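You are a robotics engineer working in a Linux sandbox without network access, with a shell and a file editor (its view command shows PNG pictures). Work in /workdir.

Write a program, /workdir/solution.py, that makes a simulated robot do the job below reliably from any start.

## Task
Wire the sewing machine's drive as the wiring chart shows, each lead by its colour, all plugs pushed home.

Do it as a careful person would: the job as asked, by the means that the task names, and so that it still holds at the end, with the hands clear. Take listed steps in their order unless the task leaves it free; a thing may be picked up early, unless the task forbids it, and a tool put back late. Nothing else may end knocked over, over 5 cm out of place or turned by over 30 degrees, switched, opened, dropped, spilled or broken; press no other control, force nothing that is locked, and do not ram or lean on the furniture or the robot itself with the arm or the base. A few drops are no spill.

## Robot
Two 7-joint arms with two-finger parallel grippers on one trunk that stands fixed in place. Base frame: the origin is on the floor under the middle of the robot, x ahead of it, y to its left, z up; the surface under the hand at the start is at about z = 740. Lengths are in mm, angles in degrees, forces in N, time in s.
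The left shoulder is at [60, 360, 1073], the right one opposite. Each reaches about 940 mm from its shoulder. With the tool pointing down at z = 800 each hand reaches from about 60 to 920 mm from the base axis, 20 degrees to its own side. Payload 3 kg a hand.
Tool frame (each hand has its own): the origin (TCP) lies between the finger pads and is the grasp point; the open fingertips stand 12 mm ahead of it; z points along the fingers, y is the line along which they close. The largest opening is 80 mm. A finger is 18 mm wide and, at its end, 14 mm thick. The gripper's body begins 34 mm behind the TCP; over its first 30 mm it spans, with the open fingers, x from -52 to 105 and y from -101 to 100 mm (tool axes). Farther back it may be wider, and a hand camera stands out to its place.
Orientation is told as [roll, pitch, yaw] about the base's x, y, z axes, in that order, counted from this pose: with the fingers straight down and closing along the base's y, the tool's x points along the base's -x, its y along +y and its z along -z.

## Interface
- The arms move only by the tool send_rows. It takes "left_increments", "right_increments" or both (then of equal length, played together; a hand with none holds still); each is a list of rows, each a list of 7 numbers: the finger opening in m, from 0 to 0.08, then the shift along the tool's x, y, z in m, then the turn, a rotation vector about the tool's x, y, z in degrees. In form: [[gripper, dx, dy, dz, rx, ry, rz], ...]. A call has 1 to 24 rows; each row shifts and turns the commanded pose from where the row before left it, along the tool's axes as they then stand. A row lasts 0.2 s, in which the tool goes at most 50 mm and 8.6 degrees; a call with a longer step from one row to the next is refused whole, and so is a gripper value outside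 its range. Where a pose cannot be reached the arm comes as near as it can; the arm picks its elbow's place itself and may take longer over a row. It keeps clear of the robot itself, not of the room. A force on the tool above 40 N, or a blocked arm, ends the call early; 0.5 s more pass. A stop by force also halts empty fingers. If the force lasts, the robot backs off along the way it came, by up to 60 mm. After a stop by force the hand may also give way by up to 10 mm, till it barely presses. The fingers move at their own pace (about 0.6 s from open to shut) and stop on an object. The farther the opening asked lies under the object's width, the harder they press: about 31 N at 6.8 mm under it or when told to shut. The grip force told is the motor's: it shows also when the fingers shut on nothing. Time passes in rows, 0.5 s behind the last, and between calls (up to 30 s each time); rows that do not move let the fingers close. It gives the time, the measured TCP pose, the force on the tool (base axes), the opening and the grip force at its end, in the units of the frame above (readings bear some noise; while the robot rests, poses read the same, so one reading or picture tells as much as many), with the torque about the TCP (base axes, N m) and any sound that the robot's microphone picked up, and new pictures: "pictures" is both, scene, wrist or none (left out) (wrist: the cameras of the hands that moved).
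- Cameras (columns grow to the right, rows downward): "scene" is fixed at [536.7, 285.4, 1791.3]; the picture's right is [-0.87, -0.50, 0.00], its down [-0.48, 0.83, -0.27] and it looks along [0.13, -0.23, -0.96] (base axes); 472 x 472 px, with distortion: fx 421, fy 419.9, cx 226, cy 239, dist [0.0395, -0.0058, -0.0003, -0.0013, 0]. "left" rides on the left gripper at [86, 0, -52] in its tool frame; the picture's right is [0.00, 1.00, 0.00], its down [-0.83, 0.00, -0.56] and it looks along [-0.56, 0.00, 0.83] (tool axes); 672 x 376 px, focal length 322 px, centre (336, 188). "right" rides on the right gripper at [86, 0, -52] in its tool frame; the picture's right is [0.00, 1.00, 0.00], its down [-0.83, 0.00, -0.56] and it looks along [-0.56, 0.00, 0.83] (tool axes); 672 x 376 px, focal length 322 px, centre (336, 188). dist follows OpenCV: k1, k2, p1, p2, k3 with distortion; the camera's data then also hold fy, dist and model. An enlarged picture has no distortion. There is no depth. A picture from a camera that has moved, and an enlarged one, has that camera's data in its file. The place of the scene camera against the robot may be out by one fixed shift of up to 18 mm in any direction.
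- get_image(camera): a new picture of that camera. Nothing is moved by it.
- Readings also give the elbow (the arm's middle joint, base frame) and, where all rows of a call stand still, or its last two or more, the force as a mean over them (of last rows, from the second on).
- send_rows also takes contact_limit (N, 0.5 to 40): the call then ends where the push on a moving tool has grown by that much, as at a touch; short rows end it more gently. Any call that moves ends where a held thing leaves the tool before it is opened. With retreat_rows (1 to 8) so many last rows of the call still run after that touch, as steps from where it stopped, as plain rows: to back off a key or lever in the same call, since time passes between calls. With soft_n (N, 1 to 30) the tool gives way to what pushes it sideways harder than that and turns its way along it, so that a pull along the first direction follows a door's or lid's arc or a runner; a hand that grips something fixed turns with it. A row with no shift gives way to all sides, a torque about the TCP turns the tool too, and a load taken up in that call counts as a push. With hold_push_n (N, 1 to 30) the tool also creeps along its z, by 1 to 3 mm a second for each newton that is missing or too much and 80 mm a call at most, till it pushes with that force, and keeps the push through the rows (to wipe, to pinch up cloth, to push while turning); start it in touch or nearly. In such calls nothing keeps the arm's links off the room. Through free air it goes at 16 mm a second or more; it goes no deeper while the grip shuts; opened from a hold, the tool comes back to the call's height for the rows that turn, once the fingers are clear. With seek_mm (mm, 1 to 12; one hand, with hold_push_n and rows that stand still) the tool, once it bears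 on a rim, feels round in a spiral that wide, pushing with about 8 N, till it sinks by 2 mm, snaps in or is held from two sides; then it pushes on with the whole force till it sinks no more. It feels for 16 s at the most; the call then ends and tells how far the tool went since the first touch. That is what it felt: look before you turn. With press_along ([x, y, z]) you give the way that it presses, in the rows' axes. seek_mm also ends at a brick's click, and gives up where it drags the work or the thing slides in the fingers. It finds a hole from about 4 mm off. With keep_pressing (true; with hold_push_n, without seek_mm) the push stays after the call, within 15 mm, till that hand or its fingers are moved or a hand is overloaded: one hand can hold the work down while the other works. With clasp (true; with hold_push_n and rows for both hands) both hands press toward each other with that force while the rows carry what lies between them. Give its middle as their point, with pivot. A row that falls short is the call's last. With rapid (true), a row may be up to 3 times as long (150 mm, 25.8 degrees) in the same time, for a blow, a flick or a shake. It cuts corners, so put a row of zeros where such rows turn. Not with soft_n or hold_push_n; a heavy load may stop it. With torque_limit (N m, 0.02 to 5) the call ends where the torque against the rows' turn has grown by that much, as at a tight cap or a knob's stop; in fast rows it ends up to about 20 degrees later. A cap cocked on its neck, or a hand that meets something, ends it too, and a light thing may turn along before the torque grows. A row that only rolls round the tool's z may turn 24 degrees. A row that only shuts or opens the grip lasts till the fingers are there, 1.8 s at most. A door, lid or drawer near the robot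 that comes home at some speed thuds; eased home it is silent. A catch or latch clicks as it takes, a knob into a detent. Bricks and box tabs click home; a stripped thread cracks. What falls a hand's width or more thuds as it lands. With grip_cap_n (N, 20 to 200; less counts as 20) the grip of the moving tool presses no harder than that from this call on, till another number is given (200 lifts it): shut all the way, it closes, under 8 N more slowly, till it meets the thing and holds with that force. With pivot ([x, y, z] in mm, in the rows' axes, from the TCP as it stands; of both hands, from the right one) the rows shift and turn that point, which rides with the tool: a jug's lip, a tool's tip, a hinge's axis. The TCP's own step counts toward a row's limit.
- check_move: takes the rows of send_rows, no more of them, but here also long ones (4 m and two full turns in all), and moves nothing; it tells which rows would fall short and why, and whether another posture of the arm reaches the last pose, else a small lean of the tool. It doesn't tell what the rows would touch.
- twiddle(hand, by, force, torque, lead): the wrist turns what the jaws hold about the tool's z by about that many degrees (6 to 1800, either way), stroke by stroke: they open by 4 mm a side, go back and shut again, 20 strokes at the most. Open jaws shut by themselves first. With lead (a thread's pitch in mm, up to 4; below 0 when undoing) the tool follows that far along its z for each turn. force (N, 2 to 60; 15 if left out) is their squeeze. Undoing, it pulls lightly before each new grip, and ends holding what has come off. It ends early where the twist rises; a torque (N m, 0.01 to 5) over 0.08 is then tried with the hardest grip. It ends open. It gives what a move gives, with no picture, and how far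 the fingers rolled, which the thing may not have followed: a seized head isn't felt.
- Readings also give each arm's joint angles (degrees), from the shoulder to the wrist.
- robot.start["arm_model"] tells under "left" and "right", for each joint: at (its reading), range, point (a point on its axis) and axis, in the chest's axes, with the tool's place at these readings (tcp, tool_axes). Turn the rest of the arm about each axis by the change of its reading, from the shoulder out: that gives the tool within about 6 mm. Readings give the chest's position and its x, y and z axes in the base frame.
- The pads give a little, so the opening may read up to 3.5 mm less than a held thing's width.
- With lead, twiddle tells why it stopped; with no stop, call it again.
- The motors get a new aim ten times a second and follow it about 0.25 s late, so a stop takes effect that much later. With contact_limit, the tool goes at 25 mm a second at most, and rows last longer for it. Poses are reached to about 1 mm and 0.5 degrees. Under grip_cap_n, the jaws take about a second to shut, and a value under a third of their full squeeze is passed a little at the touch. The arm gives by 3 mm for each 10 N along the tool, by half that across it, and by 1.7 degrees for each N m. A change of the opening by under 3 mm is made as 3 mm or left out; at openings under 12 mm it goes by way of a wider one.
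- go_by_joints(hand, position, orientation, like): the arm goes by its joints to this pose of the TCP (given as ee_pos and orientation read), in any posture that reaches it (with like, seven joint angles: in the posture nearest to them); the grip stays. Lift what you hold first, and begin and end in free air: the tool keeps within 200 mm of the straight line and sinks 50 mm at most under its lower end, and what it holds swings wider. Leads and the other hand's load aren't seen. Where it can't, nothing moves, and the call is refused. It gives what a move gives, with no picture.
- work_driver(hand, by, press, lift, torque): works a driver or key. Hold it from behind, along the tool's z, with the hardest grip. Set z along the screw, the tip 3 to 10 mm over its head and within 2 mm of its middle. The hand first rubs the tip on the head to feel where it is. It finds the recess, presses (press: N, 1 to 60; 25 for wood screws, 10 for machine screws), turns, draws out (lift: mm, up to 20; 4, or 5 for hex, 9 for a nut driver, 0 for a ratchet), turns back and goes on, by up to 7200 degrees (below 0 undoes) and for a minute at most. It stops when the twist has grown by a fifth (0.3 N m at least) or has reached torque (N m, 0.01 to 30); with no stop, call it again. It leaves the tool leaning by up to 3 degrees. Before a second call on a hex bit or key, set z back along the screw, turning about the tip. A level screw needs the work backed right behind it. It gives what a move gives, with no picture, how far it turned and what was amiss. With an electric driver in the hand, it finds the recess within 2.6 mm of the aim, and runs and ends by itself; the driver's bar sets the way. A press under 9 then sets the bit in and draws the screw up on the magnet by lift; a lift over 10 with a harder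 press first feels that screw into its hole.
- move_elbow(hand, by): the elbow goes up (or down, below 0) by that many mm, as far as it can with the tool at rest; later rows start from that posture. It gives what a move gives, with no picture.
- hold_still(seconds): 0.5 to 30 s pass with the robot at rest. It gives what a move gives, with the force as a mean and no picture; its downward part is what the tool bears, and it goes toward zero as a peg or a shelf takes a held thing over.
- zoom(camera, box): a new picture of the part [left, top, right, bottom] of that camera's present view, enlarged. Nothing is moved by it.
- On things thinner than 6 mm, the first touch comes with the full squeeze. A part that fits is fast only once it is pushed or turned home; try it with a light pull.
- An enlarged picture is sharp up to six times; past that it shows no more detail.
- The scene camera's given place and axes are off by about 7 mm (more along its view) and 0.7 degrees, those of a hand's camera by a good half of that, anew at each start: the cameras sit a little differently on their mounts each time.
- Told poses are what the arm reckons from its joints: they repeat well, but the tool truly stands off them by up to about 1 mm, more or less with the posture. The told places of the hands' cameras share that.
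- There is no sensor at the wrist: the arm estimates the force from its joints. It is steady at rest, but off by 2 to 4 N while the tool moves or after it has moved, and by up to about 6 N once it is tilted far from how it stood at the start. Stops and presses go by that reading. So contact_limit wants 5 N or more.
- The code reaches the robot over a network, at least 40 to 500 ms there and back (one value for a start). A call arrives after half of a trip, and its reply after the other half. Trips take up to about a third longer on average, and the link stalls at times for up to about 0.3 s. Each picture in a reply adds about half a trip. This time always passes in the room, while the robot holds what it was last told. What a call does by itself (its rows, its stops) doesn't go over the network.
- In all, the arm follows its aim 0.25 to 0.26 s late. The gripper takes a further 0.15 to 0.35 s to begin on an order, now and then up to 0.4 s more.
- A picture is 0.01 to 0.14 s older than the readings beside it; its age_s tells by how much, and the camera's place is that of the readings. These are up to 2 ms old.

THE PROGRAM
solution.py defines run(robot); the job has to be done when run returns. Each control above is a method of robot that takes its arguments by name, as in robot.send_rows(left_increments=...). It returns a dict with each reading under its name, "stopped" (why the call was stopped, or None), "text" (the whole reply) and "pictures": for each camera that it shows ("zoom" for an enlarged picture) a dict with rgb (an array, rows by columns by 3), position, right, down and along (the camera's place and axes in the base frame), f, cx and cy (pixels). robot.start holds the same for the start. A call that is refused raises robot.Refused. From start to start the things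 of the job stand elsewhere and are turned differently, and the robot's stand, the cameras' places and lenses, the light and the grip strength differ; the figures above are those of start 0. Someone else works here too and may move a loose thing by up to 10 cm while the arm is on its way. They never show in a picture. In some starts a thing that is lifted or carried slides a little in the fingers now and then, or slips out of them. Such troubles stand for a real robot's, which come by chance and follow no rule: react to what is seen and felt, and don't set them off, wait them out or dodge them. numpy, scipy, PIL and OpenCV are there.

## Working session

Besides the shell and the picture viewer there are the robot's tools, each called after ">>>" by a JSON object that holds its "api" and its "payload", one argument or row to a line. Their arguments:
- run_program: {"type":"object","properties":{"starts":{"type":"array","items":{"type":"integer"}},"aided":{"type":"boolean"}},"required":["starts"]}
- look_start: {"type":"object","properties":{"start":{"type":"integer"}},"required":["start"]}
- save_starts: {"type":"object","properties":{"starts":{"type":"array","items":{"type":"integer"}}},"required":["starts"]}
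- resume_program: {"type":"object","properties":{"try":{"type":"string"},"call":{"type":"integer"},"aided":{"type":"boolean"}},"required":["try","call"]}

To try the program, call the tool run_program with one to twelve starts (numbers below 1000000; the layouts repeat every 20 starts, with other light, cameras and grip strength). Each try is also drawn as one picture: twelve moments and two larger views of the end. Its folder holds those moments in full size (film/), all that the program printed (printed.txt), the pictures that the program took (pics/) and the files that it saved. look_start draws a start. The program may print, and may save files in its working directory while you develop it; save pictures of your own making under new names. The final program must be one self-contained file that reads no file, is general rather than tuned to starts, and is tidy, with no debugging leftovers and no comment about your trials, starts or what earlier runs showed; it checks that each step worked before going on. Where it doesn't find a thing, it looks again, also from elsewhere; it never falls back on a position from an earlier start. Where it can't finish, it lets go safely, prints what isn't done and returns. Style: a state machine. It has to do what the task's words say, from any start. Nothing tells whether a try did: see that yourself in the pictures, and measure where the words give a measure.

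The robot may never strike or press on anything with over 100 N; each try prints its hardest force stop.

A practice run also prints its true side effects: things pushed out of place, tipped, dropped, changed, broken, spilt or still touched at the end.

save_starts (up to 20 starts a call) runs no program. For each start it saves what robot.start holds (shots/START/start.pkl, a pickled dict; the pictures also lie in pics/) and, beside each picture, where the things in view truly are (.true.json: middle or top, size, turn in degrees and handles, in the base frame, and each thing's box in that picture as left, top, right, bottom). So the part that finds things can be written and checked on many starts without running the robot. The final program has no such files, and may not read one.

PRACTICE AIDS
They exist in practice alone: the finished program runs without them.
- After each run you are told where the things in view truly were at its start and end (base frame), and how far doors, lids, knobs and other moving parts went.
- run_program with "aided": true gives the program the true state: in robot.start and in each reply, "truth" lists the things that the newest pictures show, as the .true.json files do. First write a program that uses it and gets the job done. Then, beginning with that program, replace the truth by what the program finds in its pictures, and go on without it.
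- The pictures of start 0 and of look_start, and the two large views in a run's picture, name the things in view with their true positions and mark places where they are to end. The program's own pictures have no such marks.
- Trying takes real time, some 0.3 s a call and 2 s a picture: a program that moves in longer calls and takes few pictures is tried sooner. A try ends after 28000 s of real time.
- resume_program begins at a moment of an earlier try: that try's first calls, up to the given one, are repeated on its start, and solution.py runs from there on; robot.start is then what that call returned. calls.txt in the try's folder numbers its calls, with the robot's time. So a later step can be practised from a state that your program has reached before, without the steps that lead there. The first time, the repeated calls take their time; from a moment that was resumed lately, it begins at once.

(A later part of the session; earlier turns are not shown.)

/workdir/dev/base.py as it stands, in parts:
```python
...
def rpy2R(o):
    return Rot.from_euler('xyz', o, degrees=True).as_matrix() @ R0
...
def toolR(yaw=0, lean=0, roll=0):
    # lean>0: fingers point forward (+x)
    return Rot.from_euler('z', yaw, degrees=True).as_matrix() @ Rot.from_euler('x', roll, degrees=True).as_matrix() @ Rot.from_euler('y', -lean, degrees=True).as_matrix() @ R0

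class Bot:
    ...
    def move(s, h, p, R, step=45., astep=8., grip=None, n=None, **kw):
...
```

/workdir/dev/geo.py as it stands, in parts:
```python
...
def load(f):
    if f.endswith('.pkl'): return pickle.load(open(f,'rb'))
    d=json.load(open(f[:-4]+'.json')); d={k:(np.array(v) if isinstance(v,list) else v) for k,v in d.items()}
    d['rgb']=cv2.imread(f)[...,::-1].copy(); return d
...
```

```bash
cd /workdir; python3 -c "
import sys,glob; sys.path.insert(0,'dev')
from base import *
np.set_printoptions(precision=2, suppress=True, linewidth=200)
for f in sorted(glob.glob('runs/003_start0/a?.pkl')+glob.glob('runs/008_start0/f?.pkl')+glob.glob('runs/005_start0/c?.pkl')):
    p=pickle.load(open(f,'rb')); s=p['reading']
    h=min(('left','right'),key=lambda h:np.linalg.norm(p['position']-s[h+'_ee_pos']))
    R=rpy2R(s[h+'_orientation'])
    print(f[5:],h,R.T@(p['position']-s[h+'_ee_pos']),R.T@p['along']*10,s[h+'_orientation'],p['age_s'])
"
```

```text
003_start0/a1.pkl left [ 85.62  -0.4  -52.09] [-5.62 -0.02  8.27] [0.3, -30.0, -0.1] 0.027
003_start0/a2.pkl left [ 85.58   0.3  -51.57] [-5.64  0.02  8.26] [-0.5, -34.8, 0.2] 0.026
003_start0/a3.pkl left [ 86.03  -1.01 -52.19] [-5.63 -0.03  8.26] [0.4, -35.0, -0.1] 0.044
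003_start0/a4.pkl left [ 86.41  -0.12 -52.86] [-5.63 -0.    8.26] [-0.1, 33.8, 0.1] 0.018
003_start0/a5.pkl right [ 85.8    0.5  -51.13] [-5.64  0.    8.26] [0.0, -35.1, 0.0] 0.044
003_start0/a6.pkl right [ 85.92   0.2  -52.04] [-5.63 -0.    8.26] [0.1, 20.1, 0.1] 0.02
005_start0/c0.pkl left [ 86.31   0.7  -51.91] [-5.63  0.01  8.27] [0.0, -30.0, -81.9] 0.038
005_start0/c1.pkl left [ 85.63   0.63 -52.33] [-5.62  0.    8.27] [-0.1, -30.0, -81.8] 0.023
005_start0/c2.pkl left [ 85.86   0.75 -52.34] [-5.62  0.01  8.27] [0.2, -30.0, -81.9] 0.035
005_start0/c3.pkl left [ 86.55  -0.18 -52.19] [-5.64  0.01  8.26] [-0.3, -29.9, -82.1] 0.018
005_start0/c4.pkl left [ 85.47  -0.08 -51.57] [-5.63  0.    8.26] [-0.5, -29.9, 0.5] 0.026
005_start0/c5.pkl left [ 86.24  -0.69 -51.62] [-5.63  0.01  8.27] [0.4, -30.1, -0.6] 0.016
005_start0/c6.pkl right [ 86.02  -0.07 -51.8 ] [-5.62 -0.    8.27] [0.4, -37.4, 82.5] 0.016
008_start0/f1.pkl left [ 85.99  -0.79 -51.95] [-5.64  0.02  8.26] [-0.1, 0.1, 0.0] 0.02
008_start0/f2.pkl left [ 85.19  -0.09 -52.33] [-5.62  0.01  8.27] [-0.1, -39.9, 20.1] 0.025
008_start0/f3.pkl left [ 85.52   0.03 -51.86] [-5.63  0.01  8.27] [0.0, -39.8, -0.1] 0.043
008_start0/f4.pkl right [ 85.88   0.2  -51.  ] [-5.64  0.03  8.26] [0.0, 0.2, 0.0] 0.028
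008_start0/f5.pkl right [ 85.98   0.08 -51.61] [-5.62  0.01  8.27] [-0.1, -40.1, 20.0] 0.028
008_start0/f6.pkl right [ 85.99   0.11 -51.76] [-5.62  0.02  8.27] [0.0, -40.1, -20.0] 0.037
```

```bash
cd /workdir; cat > dev/e7.py <<'EOF'
def run(robot):
    np.set_printoptions(precision=2, suppress=True, linewidth=200)
    b = Bot(robot); h = 'left'; b.verbose = False
    def show(tag, s, p):
        R = rpy2R(s[h + '_orientation'])
        print(tag, s[h + '_ee_pos'], s[h + '_orientation'], p['position'], R.T @ (p['position'] - s[h + '_ee_pos']), R.T @ p['along'] * 10, s[h + '_joint angles'])
    for k, tgt in enumerate([[560, 300, 900], [560, 300, 890], [560, 300, 880], [560, 300, 890], [560, 300, 900], [561, 300, 900], [562, 300, 900]]):
        s = b.move(h, tgt, toolR(0, 0), pictures='wrist')
        show('move', s, s['pictures'][h])
        r = robot.get_image(camera=h)
        if k == 0: print(r.keys())
        show(' img', s, r['pictures'][h])
        s = robot.hold_still(seconds=2)
        r = robot.get_image(camera=h)
        show('hold', s, r['pictures'][h])
EOF
cat dev/base.py dev/arm.py dev/e7.py > solution.py
```

```text
(no output)
```

>>> {"api": "run_program", "payload": {
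  "starts": [3]
}}

```text
start 3: the program ran to its end; ended at 26 s after 28 calls; force stops 0; side effects: none; picture: runs/009_start3/film.png
truly, at the start (base frame, mm): red lead middle [573.0, 408.0, 743.0]; red plug middle [606.0, 267.0, 749.0], turned 6.0 degrees; red plug middle [570.0, 264.0, 749.0], turned 6.0 degrees; yellow lead middle [505.0, 235.0, 743.0]; yellow plug middle [565.0, 104.0, 747.0], turned 17.0 degrees; yellow plug middle [531.0, 93.0, 747.0], turned 17.0 degrees; green lead middle [415.0, 423.0, 743.0]; green plug middle [437.0, 280.0, 747.0], turned 1.0 degrees; green plug middle [401.0, 279.0, 747.0], turned 1.0 degrees; blue lead middle [585.0, -205.0, 743.0]; blue plug middle [578.0, -59.0, 747.0], turned 19.0 degrees; blue plug middle [544.0, -70.0, 747.0], turned 19.0 degrees; black lead middle [451.0, -147.0, 744.0]; black plug middle [498.0, -8.0, 746.0], turned -14.0 degrees; black plug middle [465.0, -10.0, 746.0], turned -12.0 degrees; white lead middle [423.0, -38.0, 743.0]
truly, at the end (base frame, mm): red lead middle [573.0, 408.0, 743.0]; red plug middle [606.0, 267.0, 749.0], turned 6.0 degrees; red plug middle [570.0, 264.0, 749.0], turned 6.0 degrees; yellow lead middle [505.0, 235.0, 743.0]; yellow plug middle [565.0, 104.0, 747.0], turned 17.0 degrees; yellow plug middle [531.0, 93.0, 747.0], turned 17.0 degrees; green lead middle [415.0, 423.0, 743.0]; green plug middle [437.0, 280.0, 747.0], turned 1.0 degrees; green plug middle [401.0, 279.0, 747.0], turned 1.0 degrees; blue lead middle [585.0, -205.0, 743.0]; blue plug middle [578.0, -59.0, 747.0], turned 19.0 degrees; blue plug middle [544.0, -70.0, 747.0], turned 19.0 degrees; black lead middle [451.0, -147.0, 744.0]; black plug middle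 [498.0, -8.0, 746.0], turned -14.0 degrees; black plug middle [465.0, -10.0, 746.0], turned -12.0 degrees; white lead middle [423.0, -38.0, 743.0]
52.4] [-5.61 -0.02  8.28] [2.1, 9.7, 4.7, 136.6, -1.4, 33.8, 7.9]
 img [560.4, 300.0, 890.5] [0.0, 0.0, 0.0] [473.5 299.9 942.8] [ 86.9  -0.1 -52.3] [-5.61 -0.02  8.28] [2.1, 9.7, 4.7, 136.6, -1.4, 33.8, 7.9]
hold [560.4, 300.1, 890.4] [0.0, 0.0, 0.0] [473.4 299.9 942.8] [ 87.   -0.2 -52.4] [-5.61 -0.02  8.28] [2.1, 9.6, 4.7, 136.6, -1.4, 33.8, 7.9]
move [560.3, 299.7, 880.3] [0.0, 0.0, 0.0] [473.3 300.1 932.9] [ 87.    0.4 -52.6] [-5.62 -0.02  8.28] [2.1, 11.0, 4.6, 136.7, -1.6, 32.4, 8.0]
 img [560.3, 299.7, 880.3] [0.0, 0.0, 0.0] [473.4 300.1 932.8] [ 86.9   0.4 -52.5] [-5.61 -0.02  8.28] [2.1, 11.0, 4.6, 136.7, -1.6, 32.4, 8.0]
hold [560.3, 299.7, 880.1] [0.0, 0.0, 0.0] [473.3 300.1 932.7] [ 87.    0.4 -52.6] [-5.61 -0.02  8.28] [2.1, 11.0, 4.6, 136.7, -1.6, 32.4, 8.0]
move [560.4, 300.2, 889.6] [0.0, 0.0, 0.0] [473.1 300.  942. ] [ 87.3  -0.2 -52.4] [-5.61 -0.02  8.28] [2.1, 9.7, 4.7, 136.7, -1.4, 33.7, 7.9]
 img [560.4, 300.2, 889.6] [0.0, 0.0, 0.0] [472.9 300.  942.1] [ 87.5  -0.2 -52.5] [-5.61 -0.01  8.28] [2.1, 9.7, 4.7, 136.7, -1.4, 33.7, 7.9]
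hold [560.4, 300.2, 889.8] [0.0, 0.0, 0.0] [473.1 299.9 942.1] [ 87.3  -0.3 -52.3] [-5.61 -0.02  8.28] [2.1, 9.7, 4.7, 136.6, -1.4, 33.7, 7.9]
move [560.2, 300.1, 899.9] [0.0, 0.0, 0.0] [473.1 300.1 952.3] [ 87.1   0.  -52.4] [-5.61 -0.02  8.28] [2.0, 8.4, 4.7, 136.6, -1.2, 35.1, 7.7]
 img [560.2, 300.1, 899.9] [0.0, 0.0, 0.0] [473.  300.1 952.4] [ 87.2   0.  -52.5] [-5.61 -0.02  8.28] [2.0, 8.4, 4.7, 136.6, -1.2, 35.1, 7.7]
hold [560.2, 300.1, 899.8] [0.0, 0.0, 0.0] [473.2 300.1 952.3] [ 87.    0.  -52.5] [-5.61 -0.02  8.28] [2.0, 8.4, 4.7, 136.5, -1.2, 35.1, 7.7]
move [561.0, 299.6, 899.8] [0.0, 0.0, 0.0] [473.9 299.5 952.4] [ 87.1  -0.1 -52.6] [-5.61 -0.02  8.28] [2.1, 8.5, 4.7, 136.3, -1.2, 35.2, 7.7]
 img [561.0, 299.6, 899.8] [0.0, 0.0, 0.0] [473.9 299.5 952.4] [ 87.1  -0.1 -52.6] [-5.61 -0.02  8.28] [2.1, 8.5, 4.7, 136.3, -1.2, 35.2, 7.7]
hold [561.0, 299.7, 899.8] [0.0, 0.0, 0.0] [473.9 299.6 952.5] [ 87.1  -0.1 -52.7] [-5.61 -0.02  8.28] [2.1, 8.5, 4.7, 136.3, -1.2, 35.2, 7.7]
move [562.4, 300.5, 899.9] [0.0, 0.0, 0.0] [475.1 300.4 952.3] [ 87.3  -0.1 -52.4] [-5.61 -0.02  8.28] [2.0, 8.7, 4.7, 136.1, -1.2, 35.3, 7.6]
 img [562.4, 300.5, 899.9] [0.0, 0.0, 0.0] [475.1 300.4 952.3] [ 87.3  -0.1 -52.4] [-5.61 -0.02  8.28] [2.0, 8.7, 4.7, 136.1, -1.2, 35.3, 7.6]
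hold [562.3, 300.4, 900.0] [0.0, 0.0, 0.0] [475.1 300.3 952.3] [ 87.2  -0.1 -52.3] [-5.61 -0.02  8.28] [2.0, 8.7, 4.7, 136.1, -1.2, 35.3, 7.7]
```

```bash
cd /workdir/runs/; d=$(ls -d 0* | tail -1); cut -c1-230 $d/printed.txt | head -8
```

```text
move [560.1, 299.8, 900.5] [0.1, 0.1, 0.0] [473.1 299.8 953.3] [ 87.09   0.09 -52.65] [-5.62 -0.02  8.27] [2.1, 8.4, 4.7, 136.5, -1.3, 35.3, 7.8]
dict_keys(['stopped', 'text', 'taken', 'pictures'])
 img [560.1, 299.8, 900.5] [0.1, 0.1, 0.0] [473.3 299.9 953.2] [ 86.89   0.19 -52.55] [-5.62 -0.02  8.27] [2.1, 8.4, 4.7, 136.5, -1.3, 35.3, 7.8]
hold [560.2, 300.0, 900.3] [0.0, 0.0, 0.0] [473.3 300.1 953.1] [ 86.9   0.1 -52.8] [-5.61 -0.01  8.28] [2.0, 8.4, 4.7, 136.5, -1.2, 35.2, 7.7]
move [560.4, 300.0, 890.5] [0.0, 0.0, 0.0] [473.4 299.9 942.9] [ 87.   -0.1 -52.4] [-5.61 -0.02  8.28] [2.1, 9.7, 4.7, 136.6, -1.4, 33.8, 7.9]
 img [560.4, 300.0, 890.5] [0.0, 0.0, 0.0] [473.5 299.9 942.8] [ 86.9  -0.1 -52.3] [-5.61 -0.02  8.28] [2.1, 9.7, 4.7, 136.6, -1.4, 33.8, 7.9]
hold [560.4, 300.1, 890.4] [0.0, 0.0, 0.0] [473.4 299.9 942.8] [ 87.   -0.2 -52.4] [-5.61 -0.02  8.28] [2.1, 9.6, 4.7, 136.6, -1.4, 33.8, 7.9]
move [560.3, 299.7, 880.3] [0.0, 0.0, 0.0] [473.3 300.1 932.9] [ 87.    0.4 -52.6] [-5.62 -0.02  8.28] [2.1, 11.0, 4.6, 136.7, -1.6, 32.4, 8.0]
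```

```bash
cd /workdir; ls; ls dev runs shots/0 shots/0/pics; cat dev/base.py; cat dev/arm.py; cat dev/geo.py; cat dev/mont.py
```

```text
dev
pics
runs
shots
solution.py
start0
v
dev:
arm.py
base.py
e1.py
e2.py
e3.py
e4.py
e5.py
e6.py
e7.py
geo.py
kin.py
mont.py
t_arm.py

runs:
002_start1
003_start0
004_start0
005_start0
006_start0
007_start0
008_start0
009_start3

shots/0:
pics
start.pkl

shots/0/pics:
000_left.json
000_left.png
000_left.true.json
000_right.json
000_right.png
000_right.true.json
000_scene.json
000_scene.png
000_scene.true.json
import math, pickle, time
import numpy as np
import cv2
from scipy.spatial.transform import Rotation as Rot

R0 = np.diag([-1.0, 1.0, -1.0])
def rpy2R(o):
    return Rot.from_euler('xyz', o, degrees=True).as_matrix() @ R0
def R2rpy(R):
    return Rot.from_matrix(R @ R0).as_euler('xyz', degrees=True)
def toolR(yaw=0, lean=0, roll=0):
    # lean>0: fingers point forward (+x)
    return Rot.from_euler('z', yaw, degrees=True).as_matrix() @ Rot.from_euler('x', roll, degrees=True).as_matrix() @ Rot.from_euler('y', -lean, degrees=True).as_matrix() @ R0

class Bot:
    def __init__(s, robot):
        s.r = robot; s.last = robot.start; s.n = 0; s.verbose = True
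        s.cmd = {h: s.pose(h) for h in ('left', 'right')}
        s.grip = {h: min(80, robot.start[h + '_grip_width']) for h in ('left', 'right')}
    def pose(s, h):
        return np.array(s.last[h + '_ee_pos'], float), rpy2R(s.last[h + '_orientation'])
    def rows(s, h, p, R, step=45., astep=8., grip=None, n=None):
        p0, Ra = s.cmd[h]
        if grip is not None: s.grip[h] = grip
        rv = Rot.from_matrix(Ra.T @ R).as_rotvec()
        n = n or max(1, math.ceil(np.linalg.norm(p - p0) / step), math.ceil(np.degrees(np.linalg.norm(rv)) / astep))
        out = []
        for i in range(n):
            Ri = Ra @ Rot.from_rotvec(rv * i / n).as_matrix()
            out.append([s.grip[h] / 1000] + list(Ri.T @ (p - p0) / n / 1000) + list(np.degrees(rv) / n))
        return [[float(v) for v in r] for r in out]
    def move(s, h, p, R, step=45., astep=8., grip=None, n=None, **kw):
        rows = s.rows(h, np.array(p, float), R, step, astep, grip, n)
        for i in range(0, len(rows), 24):
            s.last = s.r.send_rows(**{h + '_increments': rows[i:i + 24]}, **kw)
            if s.last['stopped']:
                print('STOPPED', s.last['stopped']); break
        s.cmd[h] = s.pose(h) if s.last['stopped'] else (np.array(p, float), R)
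        if not s.verbose: return s.last
        q, Q = s.pose(h)
        print(h, 'move', np.round(p, 1), '->', q, 'ang err %.2f' % np.degrees(Rot.from_matrix(Q.T @ R).magnitude()), 'F', s.last[h + '_ft_force'], 'w', s.last[h+'_grip_width'], 'J', s.last[h + '_joint angles'], 't', s.last['t'])
        return s.last
    def pic(s, cam, name, box=None):
        r = s.r.get_image(camera=cam) if box is None else s.r.zoom(camera=cam, box=[int(b) for b in box])
        p = r['pictures']['zoom' if box is not None else cam]
        d = dict(p); d['reading'] = {k: v for k, v in s.last.items() if k not in ('pictures',)}
        pickle.dump(d, open(name + '.pkl', 'wb'))
        cv2.imwrite(name + '.png', p['rgb'][..., ::-1])
        return p

def lookR(direction, yaw=None):
    d = np.array(direction, float); d /= np.linalg.norm(d)
    yaw = np.degrees(np.arctan2(d[1], d[0]))
    lean = np.degrees(np.arccos(-d[2])) - 34.2
    return toolR(yaw, lean)
CAM = np.array([86., 0, -52])
def look_pose(cam_pos, target):
    R = lookR(np.array(target, float) - cam_pos)
    return np.array(cam_pos, float) - R @ CAM, R
def proj(p,X):
    d=np.asarray(X,float)-p['position']; z=d@p['along']
    return np.stack([p['cx']+p['f']*(d@p['right'])/z,p['cy']+p['f']*(d@p['down'])/z],-1)
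def brief(r, h):
    print('   ', r['stopped'], r[h+'_ee_pos'], r[h+'_orientation'], 'F', r[h+'_ft_force'], 'T', r[h+'_ft_torque'], 'w', r[h+'_grip_width'], r[h+'_finger_force'], 't', r['t'],
          [l for l in r['text'].split('\n') if not l.startswith(('left_', 'right_', 't:', 'chest', 'left joints', 'right joints'))])

def plugs(b, name):
    r = b.r.get_image(camera='scene')
    return [(t['centre'], t['yaw'], t['tilt']) for t in r['truth'] if t['name'] == name + ' plug']
def pick(b, h, c, yaw, lean=30, back=9.5, op=23):
    c = np.array(c, float)
    d = np.array([np.cos(np.radians(yaw)), np.sin(np.radians(yaw)), 0])
    T = c - d * back; T[2] = 741.2 + 12 * np.cos(np.radians(lean)) + 9 * np.sin(np.radians(lean))
    R = toolR(yaw, lean)
    b.move(h, T + [0, 0, 100], R, grip=op)
    b.move(h, T + [0, 0, 25], R)
    b.move(h, T, R, step=8, contact_limit=8)
    brief(b.move(h, T, R, grip=0, n=1), h)
    b.move(h, T + [0, 0, 60], R)
    return T[2] - c[2]
def turn(axis, angle):
    """Rotation matrices about one axis, for an array of angles in radians."""
    return Rot.from_rotvec(np.multiply.outer(np.atleast_1d(angle), axis)).as_matrix()


def angle_about(axis, a, b):
    """The turn about the axis that brings a round to b."""
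    return np.arctan2(np.cross(a, b) @ axis, np.sum(a * b, -1) - (a @ axis) * (b @ axis))


def two_turns(w1, w2, a, b, sign):
    """Angles (t1, t2) with turn(w1, t1) @ turn(w2, t2) @ a = b, for axes at right angles."""
    c1, c2 = b @ w1, a @ w2
    with np.errstate(invalid='ignore'):
        c3 = sign * np.sqrt(np.sum(a * a, -1) - c1 ** 2 - c2 ** 2)
    mid = c1[:, None] * w1 + c2[:, None] * w2 + c3[:, None] * np.cross(w1, w2)
    return angle_about(w1, mid, b), angle_about(w2, a, mid)


class Arm:
    """Kinematics of one arm, from the model that the robot tells."""

    def __init__(self, start, hand):
        model, chest = start['arm_model'][hand], np.array(start['chest position'])
        self.at, self.range = np.array(model['at']), np.array(model['range'])
        self.point, self.tcp = np.array(model['point']) + chest, np.array(model['tcp']) + chest
        self.axis = np.array(model['axis'])
        self.axis /= np.linalg.norm(self.axis, axis=1)[:, None]
        self.tool = Rot.from_matrix(np.array(model['tool_axes']).T).as_matrix()

    def forward(self, q):
        """For postures q (n, 7): the TCPs, the tool axes and a point on every joint."""
        q = np.radians(np.atleast_2d(q) - self.at)
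        R, t, joints = np.tile(np.eye(3), (len(q), 1, 1)), np.zeros((len(q), 3)), []
        for point, axis, angle in zip(self.point, self.axis, q.T):
            joints.append(R @ point + t)
            R = R @ turn(axis, angle)
            t = joints[-1] - R @ point
        return R @ self.tcp + t, R @ self.tool, np.stack(joints, 1)

    def postures(self, p, R):
        """A dense sample of the postures within the joint ranges that reach the pose."""
        w, shoulder, elbow, wrist = self.axis, self.point[0], self.point[3], self.point[4]
        t7 = np.radians(np.arange(*self.range[6], 2.0) - self.at[6])
        R7 = R @ self.tool.T
        R6 = R7 @ turn(w[6], -t7)
        reach = p + R7 @ (self.point[6] - self.tcp) + R6 @ (wrist - self.point[6]) - shoulder
        upper, fore = (v - w[3] * (v @ w[3]) for v in (shoulder - elbow, wrist - elbow))
        cos = (upper @ upper + fore @ fore - np.sum(reach ** 2, 1)) / (2 * np.linalg.norm(upper) * np.linalg.norm(fore))
        ok = np.abs(cos) < 1
        t7, R6, reach = t7[ok], R6[ok], reach[ok]
        if not ok.any():
            return np.zeros((0, 7))
        bend = angle_about(w[3], fore, upper)
        t4 = bend - np.sign(bend) * np.arccos(cos[ok])
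        back = turn(w[3], -t4) @ (shoulder - elbow) + elbow - wrist
        found = []
        for wrist_side in (1, -1):
            t5, t6 = np.nan_to_num(two_turns(w[4], w[5], -np.einsum('nji,nj->ni', R6, reach), back, wrist_side), nan=9.0)
            R3 = R6 @ (turn(w[3], t4) @ turn(w[4], t5) @ turn(w[5], t6)).transpose(0, 2, 1)
            for shoulder_side in (1, -1):
                t1, t2 = np.nan_to_num(two_turns(w[0], w[1], np.tile(w[2], (len(R3), 1)), R3 @ w[2], shoulder_side))
                t3 = angle_about(w[2], w[1], (turn(w[0], t1) @ turn(w[1], t2)).transpose(0, 2, 1) @ R3 @ w[1])
                found.append(np.degrees([t1, t2, t3, t4, t5, t6, t7]).T[t5 != 9.0] + self.at)
        middle = self.range.mean(1)
        q = (np.vstack(found) - middle + 180) % 360 - 180 + middle
        return q[np.all((q > self.range[:, 0]) & (q < self.range[:, 1]), 1)]
import pickle, numpy as np, cv2, json
np.set_printoptions(precision=1, suppress=True, linewidth=200)
def load(f):
    if f.endswith('.pkl'): return pickle.load(open(f,'rb'))
    d=json.load(open(f[:-4]+'.json')); d={k:(np.array(v) if isinstance(v,list) else v) for k,v in d.items()}
    d['rgb']=cv2.imread(f)[...,::-1].copy(); return d
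def ray(p,u,v):
    d=p['along']+p['right']*(u-p['cx'])/p['f']+p['down']*(v-p['cy'])/p['f']; return d/np.linalg.norm(d)
def hit(p,u,v,ax,val):
    d=ray(p,u,v); return p['position']+d*(val-p['position'][ax])/d[ax]
def proj(p,X):
    d=np.asarray(X,float)-p['position']; z=d@p['along']
    return np.stack([p['cx']+p['f']*(d@p['right'])/z,p['cy']+p['f']*(d@p['down'])/z],-1)
def tri(obs):
    A=np.zeros((3,3));b=np.zeros(3)
    for p,u,v in obs:
        d=ray(p,u,v);M=np.eye(3)-np.outer(d,d);A+=M;b+=M@p['position']
    return np.linalg.solve(A,b)
def ortho(p,O,U,V,w,h,s):
    uu,vv=np.meshgrid(np.arange(int(w*s))/s,np.arange(int(h*s))/s)
    X=np.array(O,float)+uu[...,None]*np.array(U,float)+vv[...,None]*np.array(V,float)
    m=proj(p,X).astype(np.float32)
    return cv2.remap(p['rgb'],m[...,0],m[...,1],cv2.INTER_CUBIC)
import sys
from PIL import Image, ImageDraw
out, cols, *fs = sys.argv[1:]
cols=int(cols)
ims=[Image.open(f).convert('RGB') for f in fs]
w=max(i.width for i in ims);h=max(i.height for i in ims)
W=Image.new('RGB',(w*cols,h*((len(ims)+cols-1)//cols)))
for k,i in enumerate(ims):
    ImageDraw.Draw(i).text((3,3),'/'.join(fs[k].split('/')[-3:]),fill=(255,0,255))
    W.paste(i,((k%cols)*w,(k//cols)*h))
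W.save(out)
```

```bash
cd /workdir; cat dev/e7.py; cat shots/0/pics/000_scene.true.json | head -c 3000; cat start0/pics/000_left.json
```

```text
def run(robot):
    np.set_printoptions(precision=2, suppress=True, linewidth=200)
    b = Bot(robot); h = 'left'; b.verbose = False
    def show(tag, s, p):
        R = rpy2R(s[h + '_orientation'])
        print(tag, s[h + '_ee_pos'], s[h + '_orientation'], p['position'], R.T @ (p['position'] - s[h + '_ee_pos']), R.T @ p['along'] * 10, s[h + '_joint angles'])
    for k, tgt in enumerate([[560, 300, 900], [560, 300, 890], [560, 300, 880], [560, 300, 890], [560, 300, 900], [561, 300, 900], [562, 300, 900]]):
        s = b.move(h, tgt, toolR(0, 0), pictures='wrist')
        show('move', s, s['pictures'][h])
        r = robot.get_image(camera=h)
        if k == 0: print(r.keys())
        show(' img', s, r['pictures'][h])
        s = robot.hold_still(seconds=2)
        r = robot.get_image(camera=h)
        show('hold', s, r['pictures'][h])
{"time_s": 0.0, "things": [{"name": "red lead", "centre": [710.0, 291.0, 743.0], "corners": [[673.0, 181.0, 749.0], [706.0, 167.0, 749.0], [737.0, 397.0, 742.0], [712.0, 401.0, 742.0]], "top_z": 749.0, "box": [127, 275, 196, 359]}, {"name": "red plug", "centre": [697.0, 145.0, 749.0], "size": [18.0, 18.0, 51.0], "yaw": -23.0, "tilt": 90, "foot_top_z": [740.0, 758.0], "box": [187, 263, 204, 277]}, {"name": "red plug", "centre": [664.0, 159.0, 749.0], "size": [18.0, 18.0, 51.0], "yaw": -23.0, "tilt": 90, "foot_top_z": [739.0, 759.0], "box": [195, 274, 213, 288]}, {"name": "yellow lead", "centre": [574.0, 377.0, 744.0], "corners": [[548.0, 483.0, 743.0], [571.0, 258.0, 747.0], [606.0, 258.0, 747.0], [575.0, 482.0, 742.0]], "top_z": 747.0, "box": [165, 328, 217, 428]}, {"name": "yellow plug", "centre":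 [609.0, 234.0, 747.0], "size": [17.0, 14.0, 51.0], "yaw": 8.0, "tilt": 90, "foot_top_z": [740.0, 754.0], "box": [203, 308, 214, 329]}, {"name": "yellow plug", "centre": [573.0, 235.0, 747.0], "size": [17.0, 14.0, 51.0], "yaw": 5.0, "tilt": 90, "foot_top_z": [740.0, 754.0], "box": [215, 315, 227, 335]}, {"name": "green lead", "centre": [541.0, 336.0, 743.0], "corners": [[501.0, 222.0, 747.0], [536.0, 215.0, 747.0], [575.0, 439.0, 742.0], [549.0, 440.0, 742.0]], "top_z": 747.0, "box": [176, 326, 248, 409]}, {"name": "green plug", "centre": [532.0, 192.0, 747.0], "size": [17.0, 14.0, 51.0], "yaw": -9.0, "tilt": 90, "foot_top_z": [740.0, 754.0], "box": [236, 309, 251, 328]}, {"name": "green plug", "centre": [497.0, 199.0, 747.0], "size": [17.0, 14.0, 51.0], "yaw": -9.0, "tilt": 90, "foot_top_z": [740.0, 754.0], "box": [248, 319, 263, 337]}, {"name": "blue lead", "centre": [617.0, -113.0, 744.0], "corners": [[550.0, -197.0, 742.0], [574.0, -213.0, 742.0], [690.0, -22.0, 747.0], [657.0, 7.0, 747.0]], "top_z": 747.0, "box": [231, 178, 308, 232]}, {"name": "blue plug", "centre": [700.0, 0.0, 747.0], "size": [17.0, 14.0, 51.0], "yaw": -24.0, "tilt": 90, "foot_top_z": [740.0, 754.0], "box": [214, 216, 231, 229]}, {"name": "blue plug", "centre": [668.0, 28.0, 747.0], "size": [17.0, 14.0, 51.0], "yaw": -28.0, "tilt": 90, "foot_top_z": [740.0, 754.0], "box": [219, 231, 237, 243]}, {"name": "black lead", "centre": [601.0, -60.0, 744.0], "corners": [[574.0, 59.0, 746.0], [597.0, -168.0, 751.0], [626.0, -161.0, 745.0], [611.0, 59.0, 746.0]], "top_z": 751.0, "box": [241, 183, 289, 264]}, {"name": "black plug", "centre": [609.0, 80.0, 746.0], "size": [13.0, 13.0, 48.0], "yaw": 6.0, "tilt": 90, "foot_top_z": [739.0, 754.0], "box": [233, 256, 243, 274]}, {"name": "black plug", "centre": [573.0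, 81.0, 746.0], "size": [13.0, 13.0, 48.0], "yaw": 1.0, "tilt": 90, "foot_top_z": [739.0, 754.0], "box": [245, 263, 256, 280]}, {"name": "white lead", "centre": [481.0, -168.0, 743.0], "corners": [[437.0, -265.0, 742.0], [467.0, -274.0, 742.0], [532.0, -58.0, 746.0], [497.0, -48.0, 746.0]], "top_z": 746.0, "box": [290, 178, 357, 243]}]}{"position": [411.4, 384.0, 1128.9], "right": [-0.0013, 1.0, 0.0001], "down": [0.8267, 0.001, 0.5627], "along": [0.5627, 0.0009, -0.8267], "f": 322.4, "cx": 336.0, "cy": 188.0, "age_s": 0.032}
```

View /workdir/start0/pics/000_scene.png

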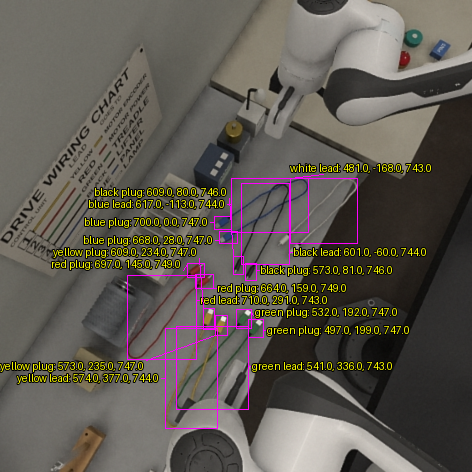

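```bash
cd /workdir; for d in runs/*; do echo $d; ls $d | tr '\n' ' '; echo; done; ls v | tr '\n' ' '; python -c "
import pickle
s=pickle.load(open('shots/0/start.pkl','rb'))
print(s.keys()); print(s['arm_model']['left']); print(s['text'][:1500])
"
```

```text
runs/002_start1
pics 
runs/003_start0
a1.pkl a1.png a2.pkl a2.png a3.pkl a3.png a3z.pkl a3z.png a4.pkl a4.png a4z.pkl a4z.png a5.pkl a5.png a5z.pkl a5z.png a6.pkl a6.png a6z.pkl a6z.png calls.txt film film.png pics printed.txt s.pkl s.png solution.py 
runs/004_start0
b1.pkl b1.png b1b.pkl b1b.png b1bz.pkl b1bz.png b1z.pkl b1z.png b2.pkl b2.png b2b.pkl b2b.png b2bz.pkl b2bz.png b2z.pkl b2z.png b3.pkl b3.png b4.pkl b4.png b4z.pkl b4z.png calls.txt film film.png pics printed.txt s.pkl s.png solution.py 
runs/005_start0
c0.pkl c0.png c1.pkl c1.png c2.pkl c2.png c3.pkl c3.png c4.pkl c4.png c5.pkl c5.png c6.pkl c6.png c6z.pkl c6z.png calls.txt d0.pkl d0.png d1.pkl d1.png d2.pkl d2.png d3.pkl d3.png d4.pkl d4.png d5.pkl d5.png d6.pkl d6.png d7.pkl d7.png film film.png pics printed.txt solution.py 
runs/006_start0
c3.pkl c3.png c4.pkl c4.png calls.txt film film.png pics printed.txt solution.py 
runs/007_start0
black_in.pkl black_in.png calls.txt film film.png pics printed.txt r0.pkl r0.png r1.pkl r1.png r2.pkl r2.png solution.py yellow_in.pkl yellow_in.png 
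runs/008_start0
calls.txt f1.pkl f1.png f2.pkl f2.png f3.pkl f3.png f4.pkl f4.png f5.pkl f5.png f6.pkl f6.png film film.png pics printed.txt solution.py 
runs/009_start3
calls.txt film film.png pics printed.txt solution.py 
m.png m2.png scenes0.png scenes1.png dict_keys(['stopped', 'text', 't', 'left_ee_pos', 'left_orientation', 'left_ft_force', 'left_ft_torque', 'left_grip_width', 'left_finger_force', 'left_joint angles', 'left_elbow', 'right_ee_pos', 'right_orientation', 'right_ft_force', 'right_ft_torque', 'right_grip_width', 'right_finger_force', 'right_joint angles', 'right_elbow', 'chest position', 'chest axes', 'pictures', 'arm_model'])
{'at': [-3.85, -19.1, 0.63, 138.27, 0.24, 60.85, -3.35], 'range': [[-164.0, 164.0], [-99.0, 99.0], [-164.0, 164.0], [6.0, 174.0], [-164.0, 164.0], [-33.0, 179.0], [-209.0, 119.0]], 'point': [[60.0, 360.0, 0.0], [60.0, 360.0, 0.0], [-43.2, 353.1, 298.6], [34.7, 357.4, 325.6], [409.6, 379.1, 210.5], [409.6, 379.1, 210.5], [497.4, 384.3, 103.5]], 'axis': [[0.0, 0.0, -1.0], [-0.0671, 0.9977, 0.0], [0.3265, 0.022, -0.945], [-0.0567, 0.9984, 0.0036], [-0.8717, -0.0513, 0.4874], [-0.0587, 0.9983, 0.0], [0.0003, 0.0, 1.0]], 'slides': [False, False, False, False, False, False, False], 'tcp': [497.4, 384.3, 3.5], 'tool_axes': [[-1.0, -0.0003, 0.0003], [-0.0003, 1.0, 0.0], [-0.0003, 0.0, -1.0]]}
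t: 0.0
left_ee_pos: [497.2, 384.4, 1076.6]
left_orientation: [0.0, 0.0, 0.0]
left_ft_force: [0.0, 0.0, 0.0]
left_ft_torque: [0.0, 0.0, 0.0]
left_grip_width: 79.9
left_finger_force: 0.2
left_joint angles: [-3.8, -19.1, 0.6, 138.3, 0.2, 60.8, -3.4]
left_elbow: [35.0, 356.9, 1399.1]
right_ee_pos: [652.6, -206.3, 1034.3]
right_orientation: [0.0, 0.0, 0.0]
right_ft_force: [0.0, 0.0, 0.0]
right_ft_torque: [0.0, 0.0, 0.0]
right_grip_width: 79.9
right_finger_force: 0.0
right_joint angles: [10.3, 12.8, 4.5, 107.4, -1.1, 59.8, 15.3]
right_elbow: [207.1, -327.1, 1363.0]
chest position: [0.1, -0.0, 1073.0]
chest axes: [[1.0, 0.0004, 0.0], [-0.0004, 1.0, 0.0], [0.0, 0.0, 1.0]]
```

```bash
cd /workdir; python dev/mont.py v/m.png 2 runs/003_start0/a1.png runs/003_start0/a2.png runs/003_start0/a3.png runs/003_start0/a4.png runs/004_start0/b1.png runs/004_start0/b2.png runs/005_start0/c1.png runs/005_start0/c3.png
```

```text
(no output)
```

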